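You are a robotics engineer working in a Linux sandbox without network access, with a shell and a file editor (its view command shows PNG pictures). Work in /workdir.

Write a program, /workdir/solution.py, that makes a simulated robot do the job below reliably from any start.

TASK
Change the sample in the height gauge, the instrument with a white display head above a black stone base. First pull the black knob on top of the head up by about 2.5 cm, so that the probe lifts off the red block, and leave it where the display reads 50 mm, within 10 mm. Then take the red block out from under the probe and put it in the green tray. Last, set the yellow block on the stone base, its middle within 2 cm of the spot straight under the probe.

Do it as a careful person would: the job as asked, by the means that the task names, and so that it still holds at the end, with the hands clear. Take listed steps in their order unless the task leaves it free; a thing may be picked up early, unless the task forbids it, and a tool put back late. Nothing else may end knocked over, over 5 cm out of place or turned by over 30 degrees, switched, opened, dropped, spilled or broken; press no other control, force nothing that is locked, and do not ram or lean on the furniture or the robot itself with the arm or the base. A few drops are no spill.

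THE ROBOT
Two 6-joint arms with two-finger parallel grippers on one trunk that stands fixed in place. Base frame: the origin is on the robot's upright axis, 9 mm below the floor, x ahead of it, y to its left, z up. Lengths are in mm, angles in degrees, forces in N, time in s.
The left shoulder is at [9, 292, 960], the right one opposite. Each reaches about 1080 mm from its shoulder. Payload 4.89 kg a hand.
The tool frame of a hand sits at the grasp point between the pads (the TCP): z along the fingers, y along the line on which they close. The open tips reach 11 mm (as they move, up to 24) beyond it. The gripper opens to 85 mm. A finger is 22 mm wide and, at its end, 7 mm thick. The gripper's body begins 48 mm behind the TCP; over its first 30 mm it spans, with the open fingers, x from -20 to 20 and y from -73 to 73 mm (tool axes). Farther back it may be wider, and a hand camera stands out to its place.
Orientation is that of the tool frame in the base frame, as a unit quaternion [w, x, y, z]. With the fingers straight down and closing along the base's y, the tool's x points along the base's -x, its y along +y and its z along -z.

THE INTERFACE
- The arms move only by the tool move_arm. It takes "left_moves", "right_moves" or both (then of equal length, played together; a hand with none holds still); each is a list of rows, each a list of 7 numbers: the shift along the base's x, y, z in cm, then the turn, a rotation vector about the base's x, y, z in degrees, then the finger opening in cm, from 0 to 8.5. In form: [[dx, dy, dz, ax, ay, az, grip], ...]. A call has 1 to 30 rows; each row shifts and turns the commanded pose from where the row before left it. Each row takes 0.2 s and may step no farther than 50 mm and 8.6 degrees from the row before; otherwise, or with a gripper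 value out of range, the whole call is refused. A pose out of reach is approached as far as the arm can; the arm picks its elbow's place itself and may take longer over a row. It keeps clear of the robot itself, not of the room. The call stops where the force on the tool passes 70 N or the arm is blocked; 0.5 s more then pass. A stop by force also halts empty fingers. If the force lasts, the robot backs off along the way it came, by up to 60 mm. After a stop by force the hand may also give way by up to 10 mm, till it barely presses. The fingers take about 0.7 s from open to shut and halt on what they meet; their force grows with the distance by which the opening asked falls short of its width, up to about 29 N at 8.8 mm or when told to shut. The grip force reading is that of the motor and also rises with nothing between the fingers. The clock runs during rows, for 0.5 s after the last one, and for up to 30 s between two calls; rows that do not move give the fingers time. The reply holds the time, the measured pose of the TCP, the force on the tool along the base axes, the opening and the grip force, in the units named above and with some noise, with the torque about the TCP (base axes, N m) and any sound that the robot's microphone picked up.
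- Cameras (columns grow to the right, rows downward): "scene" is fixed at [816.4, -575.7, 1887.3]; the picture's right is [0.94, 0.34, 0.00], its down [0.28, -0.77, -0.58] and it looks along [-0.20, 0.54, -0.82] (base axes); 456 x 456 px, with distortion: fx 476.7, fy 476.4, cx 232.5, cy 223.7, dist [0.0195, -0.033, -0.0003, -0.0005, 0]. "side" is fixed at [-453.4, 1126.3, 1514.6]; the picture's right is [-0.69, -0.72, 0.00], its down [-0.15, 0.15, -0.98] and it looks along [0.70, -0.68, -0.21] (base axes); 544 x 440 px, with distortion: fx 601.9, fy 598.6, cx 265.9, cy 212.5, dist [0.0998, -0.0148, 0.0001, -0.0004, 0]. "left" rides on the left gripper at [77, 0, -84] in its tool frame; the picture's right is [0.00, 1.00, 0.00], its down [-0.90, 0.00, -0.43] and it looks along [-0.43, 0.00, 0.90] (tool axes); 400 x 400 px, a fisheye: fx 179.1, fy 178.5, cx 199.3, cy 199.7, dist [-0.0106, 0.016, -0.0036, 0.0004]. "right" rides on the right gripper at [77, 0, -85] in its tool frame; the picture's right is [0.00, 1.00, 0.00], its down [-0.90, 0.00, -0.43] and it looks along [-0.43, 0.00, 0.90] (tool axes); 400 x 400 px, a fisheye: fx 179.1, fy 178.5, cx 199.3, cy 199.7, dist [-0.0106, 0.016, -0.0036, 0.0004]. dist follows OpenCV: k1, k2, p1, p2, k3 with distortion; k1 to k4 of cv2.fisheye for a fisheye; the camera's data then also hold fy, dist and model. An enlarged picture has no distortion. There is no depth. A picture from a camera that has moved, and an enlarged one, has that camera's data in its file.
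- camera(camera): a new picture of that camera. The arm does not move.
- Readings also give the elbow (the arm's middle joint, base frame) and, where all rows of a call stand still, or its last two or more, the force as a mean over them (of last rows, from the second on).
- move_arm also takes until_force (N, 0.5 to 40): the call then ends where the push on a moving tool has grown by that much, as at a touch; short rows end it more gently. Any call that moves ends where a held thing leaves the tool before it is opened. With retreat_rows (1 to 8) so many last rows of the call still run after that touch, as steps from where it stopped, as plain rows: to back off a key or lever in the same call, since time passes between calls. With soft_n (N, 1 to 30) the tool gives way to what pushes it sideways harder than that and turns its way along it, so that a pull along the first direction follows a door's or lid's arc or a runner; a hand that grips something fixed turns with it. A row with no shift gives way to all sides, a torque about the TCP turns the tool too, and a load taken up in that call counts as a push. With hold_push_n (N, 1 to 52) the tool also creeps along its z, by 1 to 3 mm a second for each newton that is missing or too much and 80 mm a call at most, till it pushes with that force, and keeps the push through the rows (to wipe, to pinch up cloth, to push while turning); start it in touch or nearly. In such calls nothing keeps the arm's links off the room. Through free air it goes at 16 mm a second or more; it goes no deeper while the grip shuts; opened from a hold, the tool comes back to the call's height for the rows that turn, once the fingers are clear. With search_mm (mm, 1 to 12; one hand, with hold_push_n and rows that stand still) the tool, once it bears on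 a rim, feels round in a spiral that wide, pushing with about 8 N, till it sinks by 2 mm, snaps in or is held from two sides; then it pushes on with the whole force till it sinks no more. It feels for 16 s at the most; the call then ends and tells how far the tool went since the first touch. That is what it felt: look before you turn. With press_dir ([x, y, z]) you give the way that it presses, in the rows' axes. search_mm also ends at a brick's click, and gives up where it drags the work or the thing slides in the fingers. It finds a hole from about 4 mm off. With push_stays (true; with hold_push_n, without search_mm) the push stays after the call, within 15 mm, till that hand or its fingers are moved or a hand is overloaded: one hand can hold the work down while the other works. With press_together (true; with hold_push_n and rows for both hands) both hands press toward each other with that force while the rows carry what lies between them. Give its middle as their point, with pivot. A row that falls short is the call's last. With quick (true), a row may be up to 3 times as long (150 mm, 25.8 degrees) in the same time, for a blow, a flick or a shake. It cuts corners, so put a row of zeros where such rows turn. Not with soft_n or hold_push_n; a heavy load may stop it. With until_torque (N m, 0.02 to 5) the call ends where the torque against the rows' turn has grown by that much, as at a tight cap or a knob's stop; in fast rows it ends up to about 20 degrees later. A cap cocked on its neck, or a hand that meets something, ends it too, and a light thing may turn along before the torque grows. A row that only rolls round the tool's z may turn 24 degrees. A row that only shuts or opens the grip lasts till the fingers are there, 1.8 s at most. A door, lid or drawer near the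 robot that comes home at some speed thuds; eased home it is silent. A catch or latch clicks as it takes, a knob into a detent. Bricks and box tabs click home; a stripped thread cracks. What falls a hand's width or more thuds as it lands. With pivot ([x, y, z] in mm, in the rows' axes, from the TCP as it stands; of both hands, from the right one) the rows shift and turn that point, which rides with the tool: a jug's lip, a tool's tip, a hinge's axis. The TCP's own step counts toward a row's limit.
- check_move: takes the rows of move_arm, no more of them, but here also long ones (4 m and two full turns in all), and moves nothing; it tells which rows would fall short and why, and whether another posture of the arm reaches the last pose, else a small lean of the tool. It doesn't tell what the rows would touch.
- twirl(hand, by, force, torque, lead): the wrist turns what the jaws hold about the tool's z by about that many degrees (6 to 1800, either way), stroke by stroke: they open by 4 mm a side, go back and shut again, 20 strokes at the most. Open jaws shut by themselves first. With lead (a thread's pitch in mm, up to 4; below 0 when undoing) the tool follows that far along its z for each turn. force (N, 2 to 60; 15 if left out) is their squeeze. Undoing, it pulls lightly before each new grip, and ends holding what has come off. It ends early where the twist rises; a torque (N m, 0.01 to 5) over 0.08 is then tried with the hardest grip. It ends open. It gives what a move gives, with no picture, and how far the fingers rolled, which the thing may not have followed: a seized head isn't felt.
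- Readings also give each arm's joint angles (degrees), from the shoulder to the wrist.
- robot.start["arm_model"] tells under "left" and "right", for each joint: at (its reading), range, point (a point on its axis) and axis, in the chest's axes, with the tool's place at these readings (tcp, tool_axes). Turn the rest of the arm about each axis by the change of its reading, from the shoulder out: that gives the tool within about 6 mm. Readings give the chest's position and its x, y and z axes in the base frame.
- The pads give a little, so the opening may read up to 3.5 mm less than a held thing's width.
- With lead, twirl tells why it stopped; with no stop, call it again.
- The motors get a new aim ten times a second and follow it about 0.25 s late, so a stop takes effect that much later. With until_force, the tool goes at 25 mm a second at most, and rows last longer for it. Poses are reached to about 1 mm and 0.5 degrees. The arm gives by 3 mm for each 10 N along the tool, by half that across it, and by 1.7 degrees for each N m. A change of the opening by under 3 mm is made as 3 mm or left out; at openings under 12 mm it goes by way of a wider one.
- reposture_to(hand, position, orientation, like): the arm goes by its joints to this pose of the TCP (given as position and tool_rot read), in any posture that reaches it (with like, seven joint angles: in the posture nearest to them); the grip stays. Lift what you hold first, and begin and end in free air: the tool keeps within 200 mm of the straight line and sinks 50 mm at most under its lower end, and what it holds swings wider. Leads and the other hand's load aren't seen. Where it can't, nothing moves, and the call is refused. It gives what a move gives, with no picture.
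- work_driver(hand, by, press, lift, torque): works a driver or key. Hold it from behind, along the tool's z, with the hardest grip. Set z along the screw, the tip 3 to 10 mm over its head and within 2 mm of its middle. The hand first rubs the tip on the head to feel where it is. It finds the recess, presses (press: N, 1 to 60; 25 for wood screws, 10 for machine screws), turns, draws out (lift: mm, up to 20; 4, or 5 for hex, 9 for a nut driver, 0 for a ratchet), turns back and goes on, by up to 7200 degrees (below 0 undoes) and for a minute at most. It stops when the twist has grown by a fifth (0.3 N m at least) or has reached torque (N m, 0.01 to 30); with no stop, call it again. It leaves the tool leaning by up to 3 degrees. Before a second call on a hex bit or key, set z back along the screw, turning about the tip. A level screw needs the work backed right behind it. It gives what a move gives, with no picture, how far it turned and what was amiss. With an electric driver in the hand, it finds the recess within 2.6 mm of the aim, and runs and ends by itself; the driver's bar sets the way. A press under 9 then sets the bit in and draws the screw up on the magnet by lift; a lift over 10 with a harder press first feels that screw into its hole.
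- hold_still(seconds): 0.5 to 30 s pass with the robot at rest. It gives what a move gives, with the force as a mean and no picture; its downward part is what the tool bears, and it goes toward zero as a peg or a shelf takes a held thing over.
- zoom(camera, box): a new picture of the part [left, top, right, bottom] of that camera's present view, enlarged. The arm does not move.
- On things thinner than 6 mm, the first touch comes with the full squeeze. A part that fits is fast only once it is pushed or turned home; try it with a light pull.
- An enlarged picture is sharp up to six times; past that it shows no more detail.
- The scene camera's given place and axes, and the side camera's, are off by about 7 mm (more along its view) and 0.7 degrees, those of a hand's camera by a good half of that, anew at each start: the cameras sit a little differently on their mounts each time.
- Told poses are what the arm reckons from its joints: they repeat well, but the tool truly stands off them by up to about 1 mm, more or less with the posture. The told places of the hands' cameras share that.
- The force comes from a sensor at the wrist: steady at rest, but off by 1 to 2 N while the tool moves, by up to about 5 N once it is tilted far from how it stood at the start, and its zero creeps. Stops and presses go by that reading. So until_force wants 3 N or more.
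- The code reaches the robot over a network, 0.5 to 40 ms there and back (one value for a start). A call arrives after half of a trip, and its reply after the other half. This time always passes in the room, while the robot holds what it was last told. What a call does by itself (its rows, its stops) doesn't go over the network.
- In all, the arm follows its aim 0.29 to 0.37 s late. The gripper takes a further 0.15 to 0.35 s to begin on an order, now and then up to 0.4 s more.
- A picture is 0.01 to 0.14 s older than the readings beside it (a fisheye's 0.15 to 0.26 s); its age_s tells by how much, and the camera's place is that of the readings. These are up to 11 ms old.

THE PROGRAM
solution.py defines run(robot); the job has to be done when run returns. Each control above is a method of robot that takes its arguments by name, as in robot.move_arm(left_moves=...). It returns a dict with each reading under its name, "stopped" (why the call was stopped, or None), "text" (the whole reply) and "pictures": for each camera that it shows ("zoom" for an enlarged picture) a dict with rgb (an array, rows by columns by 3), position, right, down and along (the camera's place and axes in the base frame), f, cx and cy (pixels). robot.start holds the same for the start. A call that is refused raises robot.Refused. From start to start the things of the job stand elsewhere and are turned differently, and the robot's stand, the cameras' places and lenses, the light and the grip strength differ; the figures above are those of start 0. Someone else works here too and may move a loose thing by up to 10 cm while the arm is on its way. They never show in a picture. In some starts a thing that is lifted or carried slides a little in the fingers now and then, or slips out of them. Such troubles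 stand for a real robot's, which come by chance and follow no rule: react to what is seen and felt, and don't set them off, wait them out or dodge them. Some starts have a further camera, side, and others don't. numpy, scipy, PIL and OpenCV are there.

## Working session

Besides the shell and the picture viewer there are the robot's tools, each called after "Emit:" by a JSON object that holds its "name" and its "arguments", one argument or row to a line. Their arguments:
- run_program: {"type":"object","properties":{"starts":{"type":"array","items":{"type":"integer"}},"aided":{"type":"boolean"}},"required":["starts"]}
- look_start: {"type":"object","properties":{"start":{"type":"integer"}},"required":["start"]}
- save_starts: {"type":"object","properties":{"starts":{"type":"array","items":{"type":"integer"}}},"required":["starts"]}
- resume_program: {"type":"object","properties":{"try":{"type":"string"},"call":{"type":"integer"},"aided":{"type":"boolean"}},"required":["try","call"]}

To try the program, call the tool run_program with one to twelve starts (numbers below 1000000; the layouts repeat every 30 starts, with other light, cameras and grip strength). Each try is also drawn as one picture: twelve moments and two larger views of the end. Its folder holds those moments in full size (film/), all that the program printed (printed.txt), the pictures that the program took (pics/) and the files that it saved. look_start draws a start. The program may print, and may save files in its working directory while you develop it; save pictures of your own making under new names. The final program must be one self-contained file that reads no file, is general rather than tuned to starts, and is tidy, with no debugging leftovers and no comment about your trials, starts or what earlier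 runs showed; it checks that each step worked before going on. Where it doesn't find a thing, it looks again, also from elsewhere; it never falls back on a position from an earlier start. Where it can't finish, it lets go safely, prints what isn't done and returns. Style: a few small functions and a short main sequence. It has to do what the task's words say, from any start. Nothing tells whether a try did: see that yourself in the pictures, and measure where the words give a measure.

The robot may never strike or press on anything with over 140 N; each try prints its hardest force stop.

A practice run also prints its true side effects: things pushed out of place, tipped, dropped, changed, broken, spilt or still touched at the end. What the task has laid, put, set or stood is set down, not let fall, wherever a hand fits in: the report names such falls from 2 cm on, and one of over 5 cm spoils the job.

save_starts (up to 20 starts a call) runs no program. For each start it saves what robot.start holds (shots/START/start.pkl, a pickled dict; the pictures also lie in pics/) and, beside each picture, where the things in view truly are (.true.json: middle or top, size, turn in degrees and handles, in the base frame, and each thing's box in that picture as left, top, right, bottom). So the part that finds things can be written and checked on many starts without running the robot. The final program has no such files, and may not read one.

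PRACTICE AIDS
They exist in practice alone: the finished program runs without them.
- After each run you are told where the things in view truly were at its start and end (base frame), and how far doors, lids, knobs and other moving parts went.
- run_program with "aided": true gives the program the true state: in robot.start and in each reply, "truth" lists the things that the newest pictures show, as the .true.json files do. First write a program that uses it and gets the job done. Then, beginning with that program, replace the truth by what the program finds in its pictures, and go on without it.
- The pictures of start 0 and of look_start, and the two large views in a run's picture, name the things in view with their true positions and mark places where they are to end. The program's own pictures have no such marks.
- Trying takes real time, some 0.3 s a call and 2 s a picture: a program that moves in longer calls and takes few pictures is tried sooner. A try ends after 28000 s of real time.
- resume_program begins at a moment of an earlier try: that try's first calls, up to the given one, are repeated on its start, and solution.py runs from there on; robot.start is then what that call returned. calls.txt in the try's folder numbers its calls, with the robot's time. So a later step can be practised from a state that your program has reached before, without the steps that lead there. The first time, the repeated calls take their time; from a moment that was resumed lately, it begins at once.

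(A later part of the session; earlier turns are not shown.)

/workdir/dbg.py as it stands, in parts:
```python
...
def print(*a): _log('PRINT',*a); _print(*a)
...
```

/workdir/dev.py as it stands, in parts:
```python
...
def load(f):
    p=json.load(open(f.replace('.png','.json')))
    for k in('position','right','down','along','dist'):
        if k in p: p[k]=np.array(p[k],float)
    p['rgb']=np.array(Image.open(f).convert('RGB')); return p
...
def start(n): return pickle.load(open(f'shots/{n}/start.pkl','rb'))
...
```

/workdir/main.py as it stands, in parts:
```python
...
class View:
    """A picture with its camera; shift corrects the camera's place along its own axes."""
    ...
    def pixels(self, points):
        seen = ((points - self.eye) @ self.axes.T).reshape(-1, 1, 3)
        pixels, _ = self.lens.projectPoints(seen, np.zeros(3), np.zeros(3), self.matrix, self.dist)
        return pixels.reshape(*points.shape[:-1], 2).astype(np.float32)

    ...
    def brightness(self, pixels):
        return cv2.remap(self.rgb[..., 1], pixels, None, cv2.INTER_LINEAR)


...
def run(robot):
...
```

```bash
cd /workdir && ls -la /tmp/cal.pkl && cat > /tmp/c1.py <<'E'
import pickle,sys
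sys.path.insert(0,'/workdir')
from main import *
np.set_printoptions(precision=1,suppress=True,linewidth=250)
R=pickle.load(open('/tmp/cal.pkl','rb'))
for i,r in enumerate(R): print(i,*r[:4],'pad err',r[4]-r[3][:3],round(r[5],2),len(r[6]))
E
python3 /tmp/c1.py
```

```text
-rw-r--r-- 1 agent agent 30275745 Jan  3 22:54 /tmp/cal.pkl
0 010_start1 left 9 [-1.9 -3.3 -1.2  0.2 -0.1 -0.6] pad err [-0.6  0.3  4.2] 0.71 3
1 010_start1 right 6 [-3.4 -1.3 -0.   0.2 -0.4  0. ] pad err [0.9 2.8 1.5] 0.6 3
2 010_start4 left 6 [-0.8 -1.5  6.4  0.2 -0.1  0. ] pad err [0.8 1.5 3.6] 0.49 3
3 010_start5 right 14 [ 1.6 -2.4 -9.2  0.1  0.   0.3] pad err [-1.1  0.9  4.7] 0.97 3
4 010_start6 right 16 [-1.9 -0.6 -0.7 -0.3 -0.3  0. ] pad err [ 0.9 -1.9  7.2] 1.06 3
5 011_start10 right 17 [ -3.2  -1.3 -11.7   0.2  -0.3  -0.2] pad err [ 0.2 -0.2  2.2] 0.83 3
6 011_start11 right 19 [ 1.1 -3.1  0.9  0.2 -0.4  0.1] pad err [0.4 0.1 2.6] 0.63 3
7 011_start12 right 14 [-2.5 -0.2 -3.1 -0.  -0.2 -0.1] pad err [ 0.5 -0.3  1.6] 0.86 3
8 011_start13 left 16 [-2.9 -0.9 -0.8  0.3 -0.   0. ] pad err [-0.1  0.9  3.3] 0.87 3
9 011_start4 left 6 [-0.9 -2.   5.7  0.3 -0.1 -0. ] pad err [0.9 2.  4.3] 0.51 3
10 011_start7 left 25 [-1.5 -3.1  5.6  0.2 -0.4  0.4] pad err [2.  1.1 2.9] 1.13 3
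11 011_start8 right 19 [ 3.9  0.9 -2.2  0.5 -0.2  0.4] pad err [1.1 0.6 6.7] 0.81 3
12 011_start9 right 64 [-0.9 -3.6  0.2  0.6 -0.7  0. ] pad err [1.4 1.6 2.3] 0.73 3
13 012_start14 right 16 [ 0.4 -4.6  3.6  0.6  0.   0.1] pad err [0.1 0.6 1.4] 0.72 3
14 012_start15 right 12 [ 0.9 -2.3  1.3 -0.1 -0.3  0. ] pad err [ 1.1 -3.7 15.2] 0.95 3
15 012_start16 right 18 [ 0.9  3.6 -3.6  0.6  0.1 -0.2] pad err [0.6 2.4 2.1] 0.78 3
16 012_start17 left 12 [-4.5  3.5 -7.4  0.2  0.  -0.2] pad err [-1.  -4.  16.4] 0.8 3
17 012_start18 right 20 [ 0.4 -2.3 -2.   0.4 -0.2 -0.4] pad err [ 0.6 -0.7  2. ] 0.86 3
18 012_start19 right 18 [-4.3  0.7 -2.2 -0.2 -0.4 -0.2] pad err [ 0.8 -1.2  2.2] 0.65 3
19 012_start20 left 72 [-0.6 -3.4 -2.7 -0.1  0.1 -0.2] pad err [0.6 1.4 2.7] 0.76 3
20 012_start4 left 19 [-0.9 -0.3  6.3  0.1 -0.1 -0.1] pad err [0.9 0.3 3.7] 0.94 3
```

```bash
cd /workdir && cat > /tmp/c2.py <<'E'
import pickle,sys
sys.path.insert(0,'/workdir')
from main import *
np.set_printoptions(precision=1,suppress=True,linewidth=250)
R=pickle.load(open('/tmp/cal.pkl','rb'))
rows=[]
for i in map(int,sys.argv[1:]):
    r=R[i]; pics=r[6]
    mx=np.max([p['rgb'] for p in pics],0); mn=np.min([p['rgb'] for p in pics],0)
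    row=[]
    for im in (pics[0]['rgb'],mx):
        im=(255*(im/255.)**0.6).astype(np.uint8)
        row.append(cv2.resize(im[210:330,90:310],None,fx=3.5,fy=3.5,interpolation=cv2.INTER_CUBIC))
    rows.append(np.hstack(row))
cv2.imwrite('/tmp/o.png',np.vstack(rows)[...,::-1])
E
python3 /tmp/c2.py 14 16 13
```

```text
(no output)
```

View /tmp/o.png

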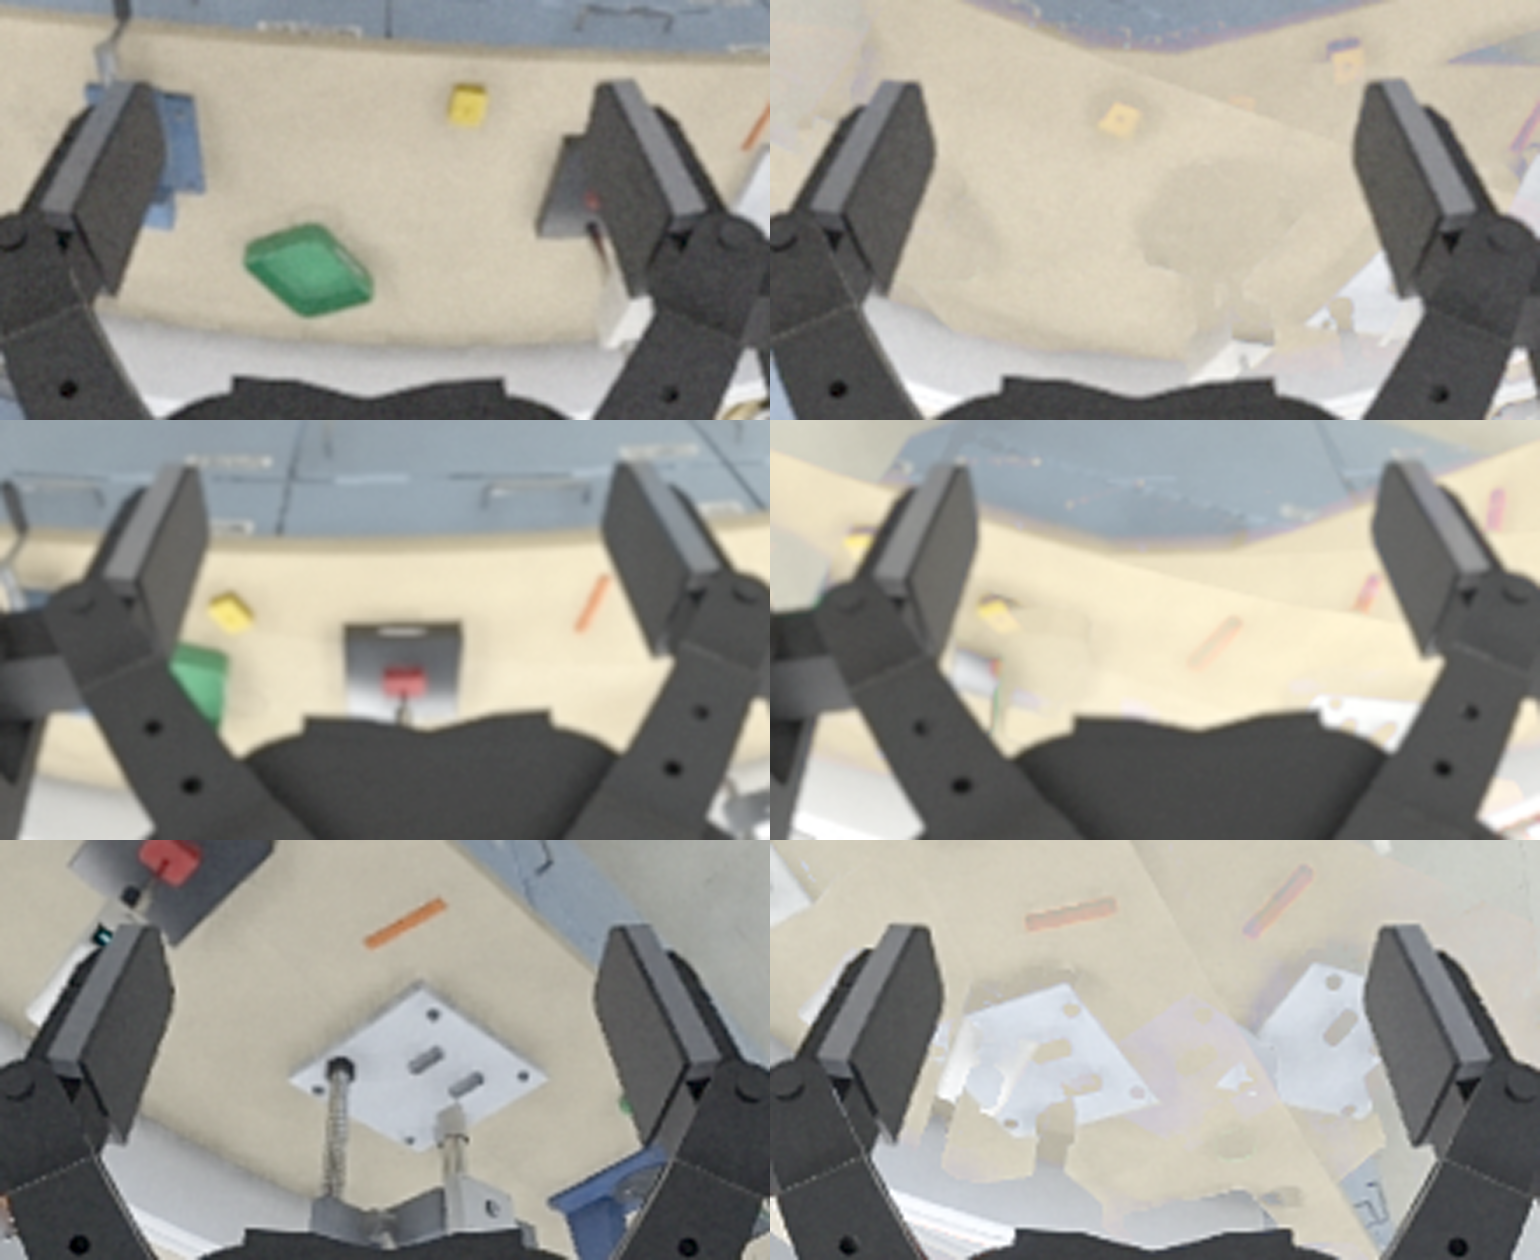

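```bash
cd /workdir && cat > /tmp/c3.py <<'E'
import pickle,sys
sys.path.insert(0,'/workdir')
from main import *
np.set_printoptions(precision=1,suppress=True,linewidth=250)
R=pickle.load(open('/tmp/cal.pkl','rb'))
def toolframe(pic,run,side):
    # tool pose from the first picture: start pose
    import re,glob,json
    n=int(run.split('start')[1]); s=pickle.load(open(f'/workdir/shots/{n}/start.pkl','rb'))
    return np.array(s[side+'_position']),Rotation.from_quat(np.roll(s[side+'_tool_rot'],-1))
E=[((-9, 42.5, 11), (9, 42.5, 11), (0, 0, 2.5)),
        ((-11, 42.5, -20), (-11, 42.5, 8), (-2.5, 0, 0)),
        ((11, 43.5, 11), (11, 48.5, 11), (0, 0, 2)),
        ((11, 50, -6), (11, 50, 9), (0, 1.2, 0))]
def est(pics,p,Rm,gamma=1,E=E):
    v=View(dict(pics[0],rgb=np.max([q['rgb'] for q in pics],0)))
    edges=[(np.linspace(a, b, 6), np.array(o)) for a,b,o in E]
    shift=np.zeros(3)
    for step,count,band in ((1.5,11,1),(.4,4,.7)):
        shifts = shift + step * np.array(list(product(range(-count, count + 1), repeat=3)))
        levels=[]
        for side in(-band,band):
            points = np.concatenate([(line + side * outward) * (1, mirror, 1) for line, outward in edges for mirror in (1, -1)])
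            points=p+Rm.apply(points)
            levels.append(v.brightness(v.pixels(points-(shifts@v.axes)[:,None]))**gamma)
        shift=shifts[(levels[1]-levels[0]).sum(1).argmax()]
    return shift
if __name__=='__main__':
  D={g:[] for g in(1,1.5,2.2)}
  for i,r in enumerate(R):
    p,Rm=toolframe(r[6][0],r[0],r[1])
    o=[]
    for g in D:
        e=est(r[6],p,Rm,g)-r[3][:3]; e[:2]+=np.radians([-r[3][4],r[3][3]])*115; D[g].append(e); o.append(e)
    print(i,r[0],r[1],r[3],*o)
  for g in D: print(g,np.mean(D[g],0),np.std(D[g],0))
E
python3 /tmp/c3.py
```

```text
0 010_start1 left [-1.9 -3.3 -1.2  0.2 -0.1 -0.6] [-0.5  0.4  4.1] [-0.5  0.4  3.8] [-0.5  0.4  3. ]
1 010_start1 right [-3.4 -1.3 -0.   0.2 -0.4  0. ] [1.7 0.9 0.7] [1.7 1.  0.8] [1.7 1.  0.4]
2 010_start4 left [-0.8 -1.5  6.4  0.2 -0.1  0. ] [1.  0.8 2.3] [1.  0.4 1.1] [1.  0.4 1.1]
3 010_start5 right [ 1.6 -2.4 -9.2  0.1  0.   0.3] [-1.3 -0.   1.7] [-1.3 -0.   1.4] [-1.3 -0.   1. ]
4 010_start6 right [-1.9 -0.6 -0.7 -0.3 -0.3  0. ] [ 1.3 -3.   1.8] [ 1.3 -3.   1.4] [ 1.3 -2.6  1.5]
5 011_start10 right [ -3.2  -1.3 -11.7   0.2  -0.3  -0.2] [0.8 0.2 1.6] [0.8 0.2 1.6] [0.8 0.2 1.6]
6 011_start11 right [ 1.1 -3.1  0.9  0.2 -0.4  0.1] [1.2 0.5 2.5] [1.2 0.1 1.7] [1.2 0.1 1. ]
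7 011_start12 right [-2.5 -0.2 -3.1 -0.  -0.2 -0.1] [ 1.  -0.3  1.2] [ 1.  -0.3  0.8] [ 1.  -0.3  0.8]
8 011_start13 left [-2.9 -0.9 -0.8  0.3 -0.   0. ] [-0.  -0.3  2.3] [-0.  -0.3  1.9] [-0.  -0.3  1.5]
9 011_start4 left [-0.9 -2.   5.7  0.3 -0.1 -0. ] [1.1 1.6 3. ] [1.1 1.2 1.8] [1.1 1.2 1.8]
10 011_start7 left [-1.5 -3.1  5.6  0.2 -0.4  0.4] [2.7 0.1 1.9] [ 2.7 -0.3  1.5] [ 2.7 -0.3  1.1]
11 011_start8 right [ 3.9  0.9 -2.2  0.5 -0.2  0.4] [1.4 1.1 1.4] [1.4 1.1 1.4] [1.4 1.1 1. ]
12 011_start9 right [-0.9 -3.6  0.2  0.6 -0.7  0. ] [2.6 3.3 2. ] [2.6 3.3 1.7] [2.6 2.9 1.3]
13 012_start14 right [ 0.4 -4.6  3.6  0.6  0.   0.1] [-0.1  1.9  1.2] [-0.1  2.   1.3] [-0.1  2.   0.9]
14 012_start15 right [ 0.9 -2.3  1.3 -0.1 -0.3  0. ] [ 2.4 -1.2  1.7] [ 2.4 -1.2  1.7] [ 2.4 -1.2  1.3]
15 012_start16 right [ 0.9  3.6 -3.6  0.6  0.1 -0.2] [0.4 1.6 1.7] [0.4 1.6 1.3] [0.4 1.6 0.6]
16 012_start17 left [-4.5  3.5 -7.4  0.2  0.  -0.2] [-1.1  1.   2.9] [-1.1  1.   1.8] [-1.1  0.7  1. ]
17 012_start18 right [ 0.4 -2.3 -2.   0.4 -0.2 -0.4] [0.7 0.6 2.4] [0.7 0.6 2.4] [0.7 0.6 2. ]
18 012_start19 right [-4.3  0.7 -2.2 -0.2 -0.4 -0.2] [ 2.1 -1.5  1.4] [ 2.1 -1.5  1.1] [ 2.1 -1.5  0.7]
19 012_start20 left [-0.6 -3.4 -2.7 -0.1  0.1 -0.2] [ 0.4 -1.2  1.2] [ 0.4 -0.8  1.6] [ 0.4 -0.8  1.2]
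20 012_start4 left [-0.9 -0.3  6.3  0.1 -0.1 -0.1] [ 1.1 -0.6  2.4] [ 1.1 -1.   1.2] [ 1.1 -1.   1.2]
1 [0.9 0.3 2. ] [1.1 1.3 0.8]
1.5 [0.9 0.2 1.6] [1.1 1.3 0.6]
2.2 [0.9 0.2 1.2] [1.1 1.2 0.5]
```

```bash
cd /workdir && sed -i 's/e\[:2\]+=np.radians/e[:2]-=np.radians/; s/for g in(1,1.5,2.2)/for g in(2,3,4)/' /tmp/c3.py && python3 /tmp/c3.py | tail -24; cat runs/012_start4/log.txt | cut -c1-220 | sed -n 1,200p
```

```text
0 010_start1 left [-1.9 -3.3 -1.2  0.2 -0.1 -0.6] [-0.8 -0.6  3.4] [-0.8 -0.6  3. ] [-0.8 -0.6  2.6]
1 010_start1 right [-3.4 -1.3 -0.   0.2 -0.4  0. ] [-0.1  0.3  0.4] [-0.1  0.3  0.4] [-0.1  0.3  0. ]
2 010_start4 left [-0.8 -1.5  6.4  0.2 -0.1  0. ] [ 0.7 -0.4  1.1] [0.7 0.  1.1] [0.7 0.  0.7]
3 010_start5 right [ 1.6 -2.4 -9.2  0.1  0.   0.3] [-1.2 -0.4  1. ] [-1.2 -0.4  0.6] [-1.2 -0.4  0.2]
4 010_start6 right [-1.9 -0.6 -0.7 -0.3 -0.3  0. ] [ 0.2 -1.8  1.5] [ 0.2 -1.4  1.5] [ 0.2 -1.4  0.7]
5 011_start10 right [ -3.2  -1.3 -11.7   0.2  -0.3  -0.2] [-0.4 -0.5  1.6] [-0.4 -0.5  1.2] [-0.4 -0.5  0.8]
6 011_start11 right [ 1.1 -3.1  0.9  0.2 -0.4  0.1] [-0.4 -0.7  1.4] [-0.4 -0.7  0.6] [-0.4 -0.7  0.6]
7 011_start12 right [-2.5 -0.2 -3.1 -0.  -0.2 -0.1] [ 0.2 -0.2  0.8] [ 0.2 -0.2  0.4] [ 0.2 -0.2  0.5]
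8 011_start13 left [-2.9 -0.9 -0.8  0.3 -0.   0. ] [-0.2 -1.7  1.5] [-0.2 -1.7  0.8] [-0.2 -1.7  0.8]
9 011_start4 left [-0.9 -2.   5.7  0.3 -0.1 -0. ] [ 0.7 -0.1  1.8] [0.7 0.3 1.8] [0.7 0.3 1.4]
10 011_start7 left [-1.5 -3.1  5.6  0.2 -0.4  0.4] [ 1.1 -1.1  1.5] [ 1.1 -1.1  1.1] [ 1.1 -1.1  0.8]
11 011_start8 right [ 3.9  0.9 -2.2  0.5 -0.2  0.4] [ 0.6 -0.8  1.4] [ 0.6 -0.8  0.7] [ 0.6 -0.4  0.3]
12 011_start9 right [-0.9 -3.6  0.2  0.6 -0.7  0. ] [-0.1  0.5  1.3] [-0.1  0.5  0.9] [-0.1  0.5  0.9]
13 012_start14 right [ 0.4 -4.6  3.6  0.6  0.   0.1] [ 0.1 -0.2  0.9] [ 0.1 -0.2  0.9] [ 0.1 -0.2  0.9]
14 012_start15 right [ 0.9 -2.3  1.3 -0.1 -0.3  0. ] [ 1.1 -0.9  1.3] [ 1.1 -0.9  0.9] [ 1.1 -0.5  0.9]
15 012_start16 right [ 0.9  3.6 -3.6  0.6  0.1 -0.2] [ 0.7 -0.7  1. ] [ 0.7 -0.7  0.6] [ 0.7 -0.7  0.2]
16 012_start17 left [-4.5  3.5 -7.4  0.2  0.  -0.2] [-1.1 -0.   1.3] [-1.1 -0.   0.6] [-1.1 -0.   0.2]
17 012_start18 right [ 0.4 -2.3 -2.   0.4 -0.2 -0.4] [-0.1 -1.2  2. ] [-0.1 -1.2  2. ] [-0.1 -1.2  1.2]
18 012_start19 right [-4.3  0.7 -2.2 -0.2 -0.4 -0.2] [ 0.5 -0.6  0.7] [ 0.5 -0.6  0.7] [ 0.1 -0.6  0.3]
19 012_start20 left [-0.6 -3.4 -2.7 -0.1  0.1 -0.2] [ 0.8 -0.5  1.6] [ 0.8 -0.5  1.2] [ 0.8 -0.5  1.2]
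20 012_start4 left [-0.9 -0.3  6.3  0.1 -0.1 -0.1] [ 0.6 -1.3  1.2] [ 0.6 -0.9  1.2] [ 0.6 -0.9  0.8]
2 [ 0.1 -0.6  1.4] [0.6 0.6 0.6]
3 [ 0.1 -0.5  1.1] [0.6 0.6 0.6]
4 [ 0.1 -0.5  0.8] [0.6 0.6 0.5]
#2 camera left
#3 t=2.7 left 5r  [387.0, 274.2, 1304.6] F [-0.3, 0.4, 0.0] o 85.1 elb 78.9  
#5 camera left
#6 t=6.3 left 9r  [387.0, 274.1, 1304.5] F [-0.1, 0.1, 0.1] o 85.1 elb 79.0  
#8 camera left
#9 t=9.0 left 5r  [387.0, 274.1, 1304.5] F [0.0, 0.0, 0.1] o 85.1 elb 79.0  
  camera_shift [ 0.  0. 10.] 0.1s
#11 camera right
#12 t=11.8 right 5r  [381.8, -68.6, 1304.2] F [0.1, 0.1, 0.1] o 85.1 elb 65.7  
#14 camera right
#15 t=15.1 right 8r  [381.8, -68.6, 1304.2] F [-0.1, -0.1, 0.4] o 85.1 elb 65.8  
#17 camera right
#18 t=17.6 right 4r  [381.8, -68.5, 1304.2] F [-0.2, 0.3, 0.1] o 85.1 elb 65.7  
  camera_shift [ 4.  -3.  -1.5] 0.1s
#19 camera scene
#20 t=20.2 left 8r  [522.0, 237.9, 1348.4] F [1.7, 0.7, 0.8] o 85.1 elb 88.4  
#22 camera left
#23 t=23.5 left 8r  [386.5, 274.2, 1305.1] F [0.5, 0.6, 0.5] o 85.1 elb 78.8  
#24 t=25.8 right 8r  [516.0, -33.1, 1348.4] F [-1.0, 1.5, 0.9] o 85.1 elb 74.6  
#26 camera right
  find_bench 856.6906013379773 1.4s
  find_gauge [729.5 278.9 891.7   3.1] 0.7s
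#27 t=30.4 right 4r  [515.5, -68.9, 1348.1] F [-1.0, 2.0, 0.4] o 85.1 elb 75.0  
#28 t=31.7 right 3r  [515.8, -105.2, 1348.5] F [-0.1, 1.0, 0.5] o 85.1 elb 73.2  
#30 camera right
  plan_gauge_view left 16.0 [ 629.7  273.5 1121.7    3.1   45. ] 0.0s
  plan_knob left 16.0 [ 724.4  278.6 1134.7    3.1   60. ] 0.0s
  plan_gauge_view right 10.5 [ 578.7  180.6 1121.7   33.1   45. ] 0.0s
  plan_knob right 14.5 [ 725.2  276.  1134.7   33.1   60. ] 0.0s
#31 t=35.0 right 8r  [382.8, -69.1, 1304.6] F [0.0, 0.5, 0.3] o 85.1 elb 65.7  
  plan_gauge_view left 16.0 [ 629.7  273.5 1121.7    3.1   45. ] 0.0s
#32 t=37.7 left 10r  [629.2, 273.3, 1122.2] F [1.0, 1.4, 1.7] o 85.1 elb 117.4  
#34 camera left
#35 zoom left
  read_display 23.6 0.0s
  gauge [733.5 290.6 895.4   3.9] ERR [0.5 0.6 0.4 0.9] reading 23.6 23.6
  find_vice [ 754.3 -288.   860.4    3.1] 0.5s
#37 camera left
  spot green True [1020.   -16.3  860.4  -50.9] (179, 140, 40) ERR [-0.   1.7  0.4  2.1] 0.1s
  spot green True [1020.   -16.3  860.4  -50.9] (179, 140, 40) ERR [-0.   1.7  0.4  2.1] 0.1s
#39 camera left
  spot green True [1020.2  -16.4  860.4  129.3] (179, 140, 40) ERR [0.2 1.6 0.4 2.3] 0.1s
  spot red True [733.6 290.7 895.4   1.5] (40, 50, 22) ERR [ 0.6  0.7  0.4 -1.5] 0.5s
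#41 camera left
  spot green True [1020.   -16.3  860.4  -50.8] (179, 140, 40) ERR [0.  1.7 0.4 2.2] 0.1s
  spot yellow True [647.    6.9 860.4 -27.5] (40, 50, 22) ERR [3.  1.9 0.4 3.5] 0.6s
  plan_gauge_view left 16.0 [ 633.7  283.7 1125.4    3.9   45. ] 0.0s
#42 t=44.8 left 1r  [631.2, 278.2, 1123.1] F [1.2, 1.2, 1.5] o 85.1 elb 117.2  
#43 t=45.7 left 1r  [633.6, 283.9, 1125.6] F [1.2, 1.2, 1.8] o 85.1 elb 116.7  
#45 camera left
#46 zoom left
  read_display 23.6 0.0s
  gauge [734.  290.6 895.2   3.5] ERR [1.  0.6 0.2 0.5] reading 23.6 23.6
  plan_knob left 16.0 [ 728.8  290.3 1139.8    3.5   60. ] 0.0s
#47 t=49.0 left 7r  [633.6, 283.9, 1125.8] F [0.8, 1.0, 1.9] o 85.1 elb 116.7  
#48 t=50.2 left 3r  [669.2, 286.6, 1175.1] F [0.2, 1.8, 1.6] o 85.1 elb 116.1  
#49 t=53.7 left 3r {'until_force': 8} [728.8, 290.4, 1138.6] F [0.6, 1.9, 2.4] o 85.1 elb 111.0  
#50 t=56.6 left 7r {'soft_n': 3} [728.8, 290.2, 1138.5] F [1.2, 0.8, 2.0] o 22.4 elb 111.0  
#51 t=59.1 left 9r  [728.8, 290.4, 1164.7] F [0.6, 2.4, 0.3] o 22.4 elb 108.8  
#52 t=62.2 left 7r  [728.8, 290.3, 1165.0] F [0.8, 1.9, 1.6] o 85.1 elb 108.8  
#53 t=63.5 left 3r  [668.1, 286.4, 1199.6] F [0.9, 1.7, 1.4] o 85.1 elb 113.7  
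  plan_gauge_view left 16.0 [ 634.2  284.5 1125.2    3.5   45. ] 0.0s
#54 t=64.8 left 3r  [633.8, 285.0, 1125.3] F [1.3, 1.4, 1.7] o 84.8 elb 116.9  
#56 camera left
#57 zoom left
  read_display 49.7 0.0s
  gauge [733.7 290.5 895.6   3.2] ERR [0.7 0.5 0.6 0.2] reading 49.7 49.7
#59 camera left
  spot green True [1019.9  -16.1  860.6  -51.5] (179, 140, 40) ERR [-0.1  1.9  0.6  1.5] 0.1s
  spot red True [734.2 290.6 895.6   0.8] (40, 50, 22) ERR [ 1.2  0.6  0.6 -2.2] 0.6s
  plan_grasp left 15.7 [724.8 290.5 922.6   0.8  42. ] 0.3s
  plan_tray left 0.9 [1010.6  -14.6  891.6   -9.4   42. ] 0.4s
  plan_grasp right 15.1 [724.8 290.5 922.6   0.8  42. ] 0.1s
  plan_tray right 7.7 [1014.2  -23.6  891.6   52.8   42. ] 0.4s
  plan_grasp left 15.7 [724.8 290.5 922.6   0.8  42. ] 0.3s
  plan_block_view left 12.0 [ 654.2  289.5 1125.6    0.8   42. ] 0.4s
#60 t=70.1 left 1r  [654.2, 289.5, 1125.5] F [0.9, 1.6, 1.3] o 85.1 elb 112.8  
#62 camera left
  spot green True [1020.1  -16.5  860.6  -51. ] (179, 140, 40) ERR [0.1 1.5 0.6 2. ] 0.0s
  spot red True [734.2 290.4 895.6   3.2] (40, 50, 22) ERR [1.2 0.4 0.6 0.2] 0.5s
  plan_grasp left 15.8 [724.9 289.8 922.6   3.2  42. ] 0.3s
#63 t=74.5 left 7r  [654.5, 289.4, 1125.5] F [1.0, 1.2, 1.4] o 72.0 elb 112.7  
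#64 t=75.8 left 3r  [614.5, 287.8, 1047.1] F [1.3, 1.8, 1.7] o 72.0 elb 125.1  
#65 t=77.3 left 4r  [685.6, 287.4, 967.0] F [1.4, 1.7, 1.7] o 72.0 elb 119.8  
#66 t=80.3 left 2r {'until_force': 8} [724.7, 289.1, 922.8] F [1.1, 1.3, 1.5] o 72.0 elb 115.6  
#68 camera left
  seen_elsewhere False 0.0s
#69 t=84.1 left 7r  [724.5, 289.0, 922.9] F [0.6, 1.3, 1.7] o 49.9 elb 115.6  
#70 t=85.2 left 2r  [714.5, 289.6, 933.1] F [1.3, 1.5, 0.8] o 49.9 elb 116.9  
   ~ test [723.0, 290.0, 916.0] -87.0 [905.0, 927.0]
#71 t=87.2 left 7r  [665.2, 286.3, 942.0] F [1.5, 1.9, 1.2] o 49.9 elb 124.2  
   ~ test [674.0, 287.0, 925.0] -87.0 [914.0, 936.0]
  plan_tray left 0.9 [1010.9  -14.9  891.6   -9.4   42. ] 0.4s
  plan_tray left 0.9 [1010.9  -14.9  891.6   -9.4   42. ] 0.4s
#72 t=92.6 left 18r  [850.4, -14.1, 941.9] F [1.0, 1.0, 1.2] o 49.9 elb 70.0  
   ~ test [859.0, -15.0, 925.0] -100.0 [914.0, 936.0]
#73 t=95.1 left 9r  [1010.5, -14.7, 942.1] F [1.1, 0.6, 0.7] o 49.9 elb 13.4  
   ~ test [1019.0, -16.0, 925.0] -99.0 [913.0, 936.0]
   ~ test [1019.0, -16.0, 924.0] -99.0 [913.0, 935.0]
#75 camera left
  spot green True [1026.3  -18.8  860.6  127.5] (179, 140, 40) ERR [ 6.3 -0.8  0.6  0.5] 0.2s
  spot green True [1026.3  -18.8  860.6  127.5] (179, 140, 40) ERR [ 6.3 -0.8  0.6  0.5] 0.2s
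  plan_tray left -1.9 [1001.9    2.4  891.6   -8.8   42. ] 0.3s
#76 t=97.8 left 1r  [1002.0, 2.8, 941.9] F [1.5, 0.7, 1.0] o 49.9 elb 26.5  
   ~ test [1011.0, 1.0, 924.0] -99.0 [913.0, 935.0]
#77 t=100.7 left 11r {'until_force': 6} [1002.3, 2.7, 900.6] F [1.7, 1.3, 1.3] o 49.9 elb 28.8  
   ~ test [1011.0, 1.0, 883.0] -99.0 [872.0, 894.0]
#78 t=103.9 left 15r {'until_force': 4} [1002.2, 2.4, 892.3] F [1.7, 1.2, 2.7] o 49.9 elb 28.6 stopped in row 14 (left hand): the force on the tool changed by as much as was asked; the commanded pose now lies on the row'
   ~ test [1011.0, 1.0, 875.0] -99.0 [864.0, 886.0]
#79 t=106.4 left 7r  [1002.2, 2.4, 892.3] F [1.8, 1.5, 1.5] o 71.7 elb 28.6  
#80 t=108.3 left 6r  [955.8, 9.0, 943.6] F [1.8, 0.2, 0.8] o 71.7 elb 46.1  
#81 t=109.4 left 2r  [955.9, 10.1, 1004.0] F [1.5, 1.0, 0.9] o 71.7 elb 42.3  
#83 camera left
  spot green True [1023.9  -18.9  860.6  -52.6] (179, 140, 40) ERR [ 3.9 -0.9  0.6  0.4] 0.1s
  spot red True [1013.3    0.7  864.6   -9.1] (40, 50, 22) ERR [ 2.3 -0.3  0.6 -0.1] 0.6s
#85 camera left
  spot green True [1023.9  -18.8  860.6  -52.6] (179, 140, 40) ERR [ 3.9 -0.8  0.6  0.4] 0.1s
  spot yellow False 0.0s
#86 camera scene
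  spot yellow True [642.6  -5.8 860.6 -29.1] (40, 50, 22) ERR [ -1.4 -10.8   0.6   1.9] 0.7s
  plan_grasp left 14.8 [634.4  -1.2 887.6 -29.1  42. ] 0.3s
  plan_stone left 16.0 [724.3 290.  922.6   3.2  42. ] 0.1s
  plan_grasp right 13.8 [634.4  -1.2 887.6 -29.1  42. ] 0.3s
  plan_stone right 16.0 [724.3 290.  922.6   3.2  42. ] 0.0s
  plan_grasp left 14.8 [634.4  -1.2 887.6 -29.1  42. ] 0.3s
  plan_block_view left 17.0 [660.1 -15.5 990.6 -29.1  42. ] 0.4s
#87 t=115.5 left 3r  [885.3, 9.8, 1028.6] F [1.6, 1.0, 1.3] o 71.7 elb 60.5  
#88 t=117.5 left 7r  [660.5, -15.0, 990.6] F [1.4, -0.2, 1.0] o 71.7 elb 102.6  
#90 camera left
  spot green False 0.0s
  spot yellow True [645.8   4.3 860.6 -31.3] (40, 50, 22) ERR [ 1.8 -0.7  0.6 -0.3] 0.7s
  plan_grasp left 14.8 [637.8   9.1 887.6 -31.3  42. ] 0.3s
#91 t=121.7 left 7r  [660.7, -15.1, 990.8] F [1.3, -0.2, 1.5] o 71.7 elb 102.5  
#92 t=123.0 left 3r  [602.7, 29.6, 932.7] F [1.4, -0.3, 1.3] o 71.7 elb 117.8  
   ~ mark [699.0, -21.0, 871.0] 57.0 [860.0, 882.0]
#93 t=126.1 left 3r {'until_force': 8} [638.0, 9.1, 887.7] F [0.9, 0.1, 1.4] o 71.7 elb 111.9  
   ~ mark [705.0, -24.0, 871.0] 57.0 [860.0, 882.0]
#95 camera left
  seen_elsewhere False 0.0s
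#96 t=130.1 left 7r  [638.0, 9.2, 887.8] F [1.0, 0.0, 1.2] o 0.0 elb 111.9  
#97 t=132.9 left 7r  [638.0, 9.2, 887.8] F [0.9, 0.2, 1.5] o 72.3 elb 111.9  
#98 t=134.8 left 6r  [598.2, 33.7, 939.7] F [1.6, 0.0, 1.2] o 72.3 elb 118.5  
PRINT Trying again: the yellow block wasn't between the fingers
#100 camera left
  spot green False 0.0s
  spot yellow True [702.4 -22.6 860.6 -32.8] (40, 50, 22) ERR [-2.6  1.4  0.6  0.2] 0.5s
  plan_grasp left 14.8 [694.5 -17.5 887.6 -32.8  42. ] 0.3s
  plan_stone left 16.0 [724.3 290.  922.6   3.2  42. ] 0.1s
  plan_grasp right 13.8 [697.3 -30.5 887.6  57.2  42. ] 0.3s
  plan_stone right 16.0 [724.3 290.  922.6   3.2  42. ] 0.0s
  plan_grasp left 14.8 [694.5 -17.5 887.6 -32.8  42. ] 0.3s
  plan_block_view left 17.0 [719.2 -33.4 990.6 -32.8  42. ] 0.3s
#101 t=139.1 left 5r  [719.4, -33.8, 990.6] F [1.0, 0.3, 1.1] o 72.3 elb 91.9  
#103 camera left
  spot green True [1021.5  -21.1  860.6  -50.9] (179, 140, 40) ERR [ 1.5 -3.1  0.6  2.1] 0.1s
  spot yellow True [706.4 -24.3 860.6 -34. ] (40, 50, 22) ERR [ 1.4 -0.3  0.6 -1. ] 0.6s
  plan_grasp left 14.8 [698.6 -19.  887.6 -34.   42. ] 0.3s
#104 t=143.2 left 7r  [719.3, -33.7, 990.4] F [1.0, 0.3, 0.8] o 72.3 elb 92.0  
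#105 t=144.6 left 3r  [665.0, 3.3, 932.2] F [1.3, -0.4, 1.3] o 72.3 elb 106.7  
#106 t=147.7 left 3r {'until_force': 8} [698.8, -19.0, 887.2] F [1.1, -0.2, 1.5] o 72.3 elb 100.2  
#108 camera left
  seen_elsewhere False 0.0s
#109 t=151.4 left 7r  [698.8, -18.9, 887.3] F [0.6, -0.1, 1.5] o 49.9 elb 100.3  
   ~ mark [705.0, -23.0, 871.0] 56.0 [860.0, 882.0]
#110 t=153.5 left 7r  [698.6, -18.9, 941.9] F [1.6, -0.3, 0.8] o 49.9 elb 98.9  
   ~ mark [705.0, -23.0, 925.0] 56.0 [914.0, 936.0]
  plan_stone left 16.0 [724.3 290.  922.6   3.2  42. ] 0.1s
  plan_stone left 16.0 [724.3 290.  922.6   3.2  42. ] 0.1s
#111 t=157.6 left 16r  [665.5, 287.0, 942.1] F [1.3, 1.7, 1.1] o 49.9 elb 124.0  
   ~ mark [673.0, 287.0, 925.0] 94.0 [914.0, 937.0]
#112 t=159.3 left 5r  [721.4, 288.6, 936.4] F [-10.0, 0.2, 3.4] o 49.9 elb 116.4  
   ~ mark [730.0, 289.0, 920.0] 93.0 [909.0, 932.0]
#113 t=160.5 left 2r {'until_force': 6} [722.0, 289.0, 935.9] F [1.4, 1.5, 1.6] o 49.9 elb 116.3 stopped in row 2 (left hand): the force on the tool changed by as much as was asked; the commanded pose now lies on the row
   ~ mark [730.0, 289.0, 920.0] 94.0 [908.0, 931.0]
#114 t=161.4 left 1r  [721.8, 288.4, 936.7] F [1.6, 1.7, 1.0] o 49.9 elb 116.3  
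PRINT Trying again: something was in the way of the block
  plan_stone left 16.0 [724.3 290.  922.6   3.2  42. ] 0.1s
#115 t=162.7 left 3r  [664.1, 287.0, 941.0] F [1.7, 1.4, 1.8] o 49.9 elb 124.4  
   ~ mark [672.0, 287.0, 925.0] 93.0 [913.0, 936.0]
#116 t=164.6 left 6r  [722.4, 290.1, 936.2] F [-5.9, 2.0, 3.2] o 49.9 elb 116.1  
   ~ mark [730.0, 290.0, 920.0] 93.0 [908.0, 931.0]
#117 t=165.7 left 2r {'until_force': 6} [722.7, 289.5, 934.9] F [-3.3, 1.1, 0.0] o 49.9 elb 116.1 stopped in row 2 (left hand): the force on the tool changed by as much as was asked; the commanded pose now lies on the ro
   ~ mark [731.0, 290.0, 919.0] 93.0 [907.0, 930.0]
#118 t=168.6 left 7r  [722.8, 289.5, 935.3] F [1.4, 1.3, 1.9] o 71.7 elb 116.1  
   ~ mark [731.0, 290.0, 906.0] 92.0 [895.0, 917.0]
#119 t=170.5 left 6r  [675.8, 287.7, 986.3] F [1.5, 1.6, 1.9] o 71.7 elb 120.5  
  plan_gauge_view left 16.0 [ 633.8  284.9 1125.6    3.2   45. ] 0.0s
#120 t=172.2 left 5r  [633.9, 284.4, 1125.6] F [1.2, 1.6, 2.0] o 71.7 elb 116.7  
#122 camera left
  spot green True [1019.7  -16.1  860.6  129.4] (179, 140, 40) ERR [-0.3  1.9  0.6  2.4] 0.1s
  spot yellow True [731.4 290.2 895.6   1.2] (40, 50, 22) ERR [ 0.4  0.2  0.6 -0.8] 0.8s
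  plan_gauge_view left 16.0 [ 633.8  284.9 1125.6    3.2   45. ] 0.0s
#123 t=175.0 left 1r  [634.0, 285.4, 1126.0] F [1.4, 1.6, 1.6] o 71.7 elb 116.8  
#125 camera left
#126 zoom left
  read_display 49.4 0.0s
  gauge [731.  296.8 895.1   1.2] ERR [ 1.  -0.2  0.1  1.2] reading 49.4 49.5
#128 camera left
  spot green True [1020.1  -16.5  860.1  -51.2] (179, 140, 40) ERR [0.1 1.5 0.1 1.8] 0.1s
  spot red True [1023.1   -5.   864.1   94.4] (40, 50, 22) ERR [ 12.1  -6.    0.1 -76.6] 0.7s
```

```bash
cd /workdir && python3 - <<'E'
import pickle
P=pickle.load(open('runs/012_start4/views.pkl','rb'))
for p in P:
    T=p['T']
    print(p['n'],p['cam'],[(k[-6:],T[k].get('top',T[k].get('centre')),T[k].get('yaw'),T[k].get('now')) for k in T if 'gauge' in k])
print(P[-1]['T'].keys())
for k,v in P[-1]['T'].items(): print(v)
E
ls runs/012_start4 runs/012_start4/film; sed -n 108,120p runs/012_start4/calls.txt | cut -c1-200
```

```text
2 left [(' probe', [733.0, 290.0, 1073.0], None, 46.4), (' anvil', [733.0, 290.0, 895.0], -87.0, None), ('button', [705.0, 289.0, 1056.0], None, -0.0)]
5 left [(' probe', [733.0, 290.0, 1073.0], None, 46.4), (' anvil', [733.0, 290.0, 895.0], -87.0, None), ('button', [705.0, 289.0, 1056.0], None, -0.0)]
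8 left [(' probe', [733.0, 290.0, 1073.0], None, 46.4), (' anvil', [733.0, 290.0, 895.0], -87.0, None), ('button', [705.0, 289.0, 1056.0], None, -0.0)]
11 right [(' probe', [733.0, 290.0, 1073.0], None, 46.4), (' anvil', [733.0, 290.0, 895.0], -87.0, None), ('button', [705.0, 289.0, 1056.0], None, -0.0)]
14 right [(' probe', [733.0, 290.0, 1073.0], None, 46.4), (' anvil', [733.0, 290.0, 895.0], -87.0, None), ('button', [705.0, 289.0, 1056.0], None, -0.0)]
17 right [(' probe', [733.0, 290.0, 1073.0], None, 46.4), (' anvil', [733.0, 290.0, 895.0], -87.0, None), ('button', [705.0, 289.0, 1056.0], None, -0.0)]
19 scene [(' probe', [733.0, 290.0, 1073.0], None, 46.4), (' anvil', [733.0, 290.0, 895.0], -87.0, None), ('button', [705.0, 289.0, 1056.0], None, -0.0)]
22 left [(' probe', [733.0, 290.0, 1073.0], None, 46.4), (' anvil', [733.0, 290.0, 895.0], -87.0, None), ('button', [705.0, 289.0, 1056.0], None, -0.0)]
26 right [(' probe', [733.0, 290.0, 1073.0], None, 46.4), (' anvil', [733.0, 290.0, 895.0], -87.0, None), ('button', [705.0, 289.0, 1056.0], None, -0.0)]
30 right [(' probe', [733.0, 290.0, 1073.0], None, 46.4), (' anvil', [733.0, 290.0, 895.0], -87.0, None), ('button', [705.0, 289.0, 1056.0], None, -0.0)]
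34 left [(' probe', [733.0, 290.0, 1073.0], None, 46.4), (' anvil', [733.0, 290.0, 895.0], -87.0, None), ('button', [705.0, 289.0, 1056.0], None, -0.0), (' gauge', [753.0, 292.0, 997.0], -87.0, None)]
35 left [(' probe', [733.0, 290.0, 1073.0], None, 46.4), (' anvil', [733.0, 290.0, 895.0], -87.0, None), ('button', [705.0, 289.0, 1056.0], None, -0.0), (' gauge', [753.0, 292.0, 997.0], -87.0, None)]
37 left [(' probe', [733.0, 290.0, 1073.0], None, 46.4), (' anvil', [733.0, 290.0, 895.0], -87.0, None), ('button', [705.0, 289.0, 1056.0], None, -0.0), (' gauge', [753.0, 292.0, 997.0], -87.0, None)]
39 left [(' probe', [733.0, 290.0, 1073.0], None, 46.4), (' anvil', [733.0, 290.0, 895.0], -87.0, None), ('button', [705.0, 289.0, 1056.0], None, -0.0), (' gauge', [753.0, 292.0, 997.0], -87.0, None)]
41 left [(' probe', [733.0, 290.0, 1073.0], None, 46.4), (' anvil', [733.0, 290.0, 895.0], -87.0, None), ('button', [705.0, 289.0, 1056.0], None, -0.0), (' gauge', [753.0, 292.0, 997.0], -87.0, None)]
45 left [(' probe', [733.0, 290.0, 1073.0], None, 46.4), (' anvil', [733.0, 290.0, 895.0], -87.0, None), ('button', [705.0, 289.0, 1056.0], None, -0.0), (' gauge', [753.0, 292.0, 997.0], -87.0, None)]
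46 left [(' probe', [733.0, 290.0, 1073.0], None, 46.4), (' anvil', [733.0, 290.0, 895.0], -87.0, None), ('button', [705.0, 289.0, 1056.0], None, -0.0), (' gauge', [753.0, 292.0, 997.0], -87.0, None)]
56 left [(' probe', [733.0, 290.0, 1099.0], None, 20.3), (' anvil', [733.0, 290.0, 895.0], -87.0, None), ('button', [705.0, 289.0, 1056.0], None, -0.0), (' gauge', [753.0, 292.0, 997.0], -87.0, None)]
57 left [(' probe', [733.0, 290.0, 1099.0], None, 20.3), (' anvil', [733.0, 290.0, 895.0], -87.0, None), ('button', [705.0, 289.0, 1056.0], None, -0.0), (' gauge', [753.0, 292.0, 997.0], -87.0, None)]
59 left [(' probe', [733.0, 290.0, 1099.0], None, 20.3), (' anvil', [733.0, 290.0, 895.0], -87.0, None), ('button', [705.0, 289.0, 1056.0], None, -0.0), (' gauge', [753.0, 292.0, 997.0], -87.0, None)]
62 left [(' probe', [733.0, 290.0, 1099.0], None, 20.3), (' anvil', [733.0, 290.0, 895.0], -87.0, None), ('button', [705.0, 289.0, 1056.0], None, -0.0), (' gauge', [753.0, 292.0, 997.0], -87.0, None)]
68 left [(' probe', [733.0, 290.0, 1099.0], None, 20.3), (' anvil', [733.0, 290.0, 895.0], -87.0, None), ('button', [705.0, 289.0, 1056.0], None, -0.0), (' gauge', [753.0, 292.0, 997.0], -87.0, None)]
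75 left [(' probe', [733.0, 290.0, 1099.0], None, 20.3), (' anvil', [733.0, 290.0, 895.0], -87.0, None), ('button', [705.0, 289.0, 1056.0], None, -0.0), (' gauge', [753.0, 292.0, 997.0], -87.0, None)]
83 left [(' probe', [726.0, 298.0, 1099.0], None, 20.4), (' anvil', [726.0, 298.0, 895.0], -90.0, None), ('button', [698.0, 298.0, 1056.0], None, -0.0), (' gauge', [746.0, 298.0, 997.0], -90.0, None)]
85 left [(' probe', [726.0, 298.0, 1099.0], None, 20.4), (' anvil', [726.0, 298.0, 895.0], -90.0, None), ('button', [698.0, 298.0, 1056.0], None, -0.0), (' gauge', [746.0, 298.0, 997.0], -90.0, None)]
86 scene [(' probe', [726.0, 298.0, 1099.0], None, 20.4), (' anvil', [726.0, 298.0, 895.0], -90.0, None), ('button', [698.0, 298.0, 1056.0], None, -0.0), (' gauge', [746.0, 298.0, 997.0], -90.0, None)]
90 left [(' probe', [726.0, 298.0, 1099.0], None, 20.4), (' anvil', [726.0, 298.0, 895.0], -90.0, None), ('button', [698.0, 298.0, 1056.0], None, -0.0), (' gauge', [746.0, 298.0, 997.0], -90.0, None)]
95 left [(' probe', [726.0, 298.0, 1099.0], None, 20.4), (' anvil', [726.0, 298.0, 895.0], -90.0, None), ('button', [698.0, 298.0, 1056.0], None, -0.0), (' gauge', [746.0, 298.0, 997.0], -90.0, None)]
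100 left [(' probe', [726.0, 298.0, 1099.0], None, 20.4), (' anvil', [726.0, 298.0, 895.0], -90.0, None), ('button', [698.0, 298.0, 1056.0], None, -0.0), (' gauge', [746.0, 298.0, 997.0], -90.0, None)]
103 left [(' probe', [726.0, 298.0, 1099.0], None, 20.4), (' anvil', [726.0, 298.0, 895.0], -90.0, None), ('button', [698.0, 298.0, 1056.0], None, -0.0), (' gauge', [746.0, 298.0, 997.0], -90.0, None)]
108 left [(' probe', [726.0, 298.0, 1099.0], None, 20.4), (' anvil', [726.0, 298.0, 895.0], -90.0, None), ('button', [698.0, 298.0, 1056.0], None, -0.0), (' gauge', [746.0, 298.0, 997.0], -90.0, None)]
122 left [(' probe', [730.0, 297.0, 1099.0], None, 20.5), (' anvil', [730.0, 297.0, 895.0], -90.0, None), ('button', [702.0, 296.0, 1056.0], None, -0.0), (' gauge', [750.0, 297.0, 997.0], -90.0, None)]
125 left [(' probe', [730.0, 297.0, 1099.0], None, 20.5), (' anvil', [730.0, 297.0, 895.0], -90.0, None), ('button', [702.0, 296.0, 1056.0], None, -0.0), (' gauge', [750.0, 297.0, 997.0], -90.0, None)]
126 left [(' probe', [730.0, 297.0, 1099.0], None, 20.5), (' anvil', [730.0, 297.0, 895.0], -90.0, None), ('button', [702.0, 296.0, 1056.0], None, -0.0), (' gauge', [750.0, 297.0, 997.0], -90.0, None)]
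128 left [(' probe', [730.0, 297.0, 1099.0], None, 20.5), (' anvil', [730.0, 297.0, 895.0], -90.0, None), ('button', [702.0, 296.0, 1056.0], None, -0.0), (' gauge', [750.0, 297.0, 997.0], -90.0, None)]
130 left [(' probe', [730.0, 297.0, 1099.0], None, 20.5), (' anvil', [730.0, 297.0, 895.0], -90.0, None), ('button', [702.0, 296.0, 1056.0], None, -0.0), (' gauge', [750.0, 297.0, 997.0], -90.0, None)]
dict_keys(['height gauge probe', 'test block', 'finished parts tray', 'marked drilling block', 'height gauge anvil', 'height gauge zero button', 'height gauge', 'test bar', 'bend tester lever', 'test bars drawer', 'bend tester zero button', 'bend tester ram', 'bench vice jaw', 'nozzles drawer', 'bench vice handle'])
{'name': 'height gauge probe', 'centre': [730.0, 297.0, 1099.0], 'handles': [[730.0, 297.0, 1159.0]], 'moves': 'slides', 'axis': [0.0, 0.0, -1.0], 'now': 20.5, 'shut_open': [0.0, 70.0]}
{'name': 'test block', 'centre': [1011.0, 1.0, 875.0], 'size': [50.0, 40.0, 22.0], 'yaw': -99.0, 'tilt': 0, 'foot_top_z': [864.0, 886.0]}
{'name': 'finished parts tray', 'centre': [1020.0, -18.0, 880.0], 'size': [179.0, 140.0, 40.0], 'yaw': 127.0, 'tilt': 0, 'foot_top_z': [860.0, 900.0]}
{'name': 'marked drilling block', 'centre': [731.0, 290.0, 906.0], 'size': [50.0, 40.0, 22.0], 'yaw': 92.0, 'tilt': 0, 'foot_top_z': [895.0, 917.0]}
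{'name': 'height gauge anvil', 'top': [730.0, 297.0, 895.0], 'size': [100.0, 100.0], 'yaw': -90.0}
{'name': 'height gauge zero button', 'centre': [702.0, 296.0, 1056.0], 'handles': [[699.0, 296.0, 1056.0]], 'moves': 'slides', 'axis': [1.0, 0.01, 0.0], 'now': -0.0, 'shut_open': [0.0, 3.0]}
{'name': 'height gauge', 'centre': [750.0, 297.0, 997.0], 'size': [150.0, 180.0, 275.0], 'yaw': -90.0, 'tilt': 0, 'foot_top_z': [860.0, 1135.0]}
{'name': 'test bar', 'centre': [639.0, 525.0, 863.0], 'size': [100.0, 14.0, 6.0], 'yaw': -7.0, 'tilt': 0, 'foot_top_z': [860.0, 866.0]}
{'name': 'bend tester lever', 'centre': [736.0, 651.0, 1236.0], 'handles': [[694.0, 649.0, 1315.0]], 'moves': 'turns', 'axis': [0.06, -1.0, 0.0], 'pivot': [802.0, 655.0, 1110.0], 'now': -0.0, 'shut_open': [0.0, 70.0]}
{'name': 'test bars drawer', 'centre': [736.0, 353.0, 722.0], 'handles': [[538.0, 341.0, 750.0]], 'moves': 'slides', 'axis': [-1.0, -0.06, 0.0], 'now': 0.0, 'shut_open': [0.0, 340.0]}
{'name': 'bend tester zero button', 'centre': [701.0, 711.0, 1105.0], 'handles': [[698.0, 711.0, 1105.0]], 'moves': 'slides', 'axis': [1.0, 0.06, 0.0], 'now': -0.0, 'shut_open': [0.0, 3.0]}
{'name': 'bend tester ram', 'centre': [744.0, 714.0, 1028.0], 'moves': 'slides', 'axis': [0.0, 0.0, -1.0], 'now': -0.0, 'shut_open': [0.0, 50.0]}
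{'name': 'bench vice jaw', 'centre': [706.0, -290.0, 941.0], 'moves': 'slides', 'axis': [1.0, 0.06, 0.0], 'now': 0.0, 'shut_open': [0.0, 45.0]}
{'name': 'nozzles drawer', 'centre': [774.0, -306.0, 722.0], 'handles': [[575.0, -318.0, 750.0]], 'moves': 'slides', 'axis': [-1.0, -0.06, 0.0], 'now': 0.0, 'shut_open': [0.0, 340.0]}
{'name': 'bench vice handle', 'centre': [554.0, -299.0, 904.0], 'handles': [[519.0, -301.0, 876.0]], 'moves': 'turns', 'axis': [1.0, 0.06, 0.0], 'pivot': [586.0, -297.0, 936.0], 'now': 0.0, 'shut_open': [0.0, 360.0]}
runs/012_start4:
calls.txt
film
film.png
log.txt
pics
printed.txt
solution.py
views.pkl

runs/012_start4/film:
00_0s.png
01_18s.png
02_24s.png
03_43s.png
04_62s.png
05_76s.png
06_93s.png
07_104s.png
08_119s.png
09_140s.png
10_158s.png
11_182s.png
108 148.7 s camera
109 151.4 s move_arm
110 153.5 s move_arm
111 157.6 s move_arm
112 159.3 s move_arm
113 160.5 s move_arm
114 161.4 s move_arm
115 162.7 s move_arm
116 164.6 s move_arm
117 165.7 s move_arm
118 168.6 s move_arm
119 170.5 s move_arm
120 172.2 s move_arm
```

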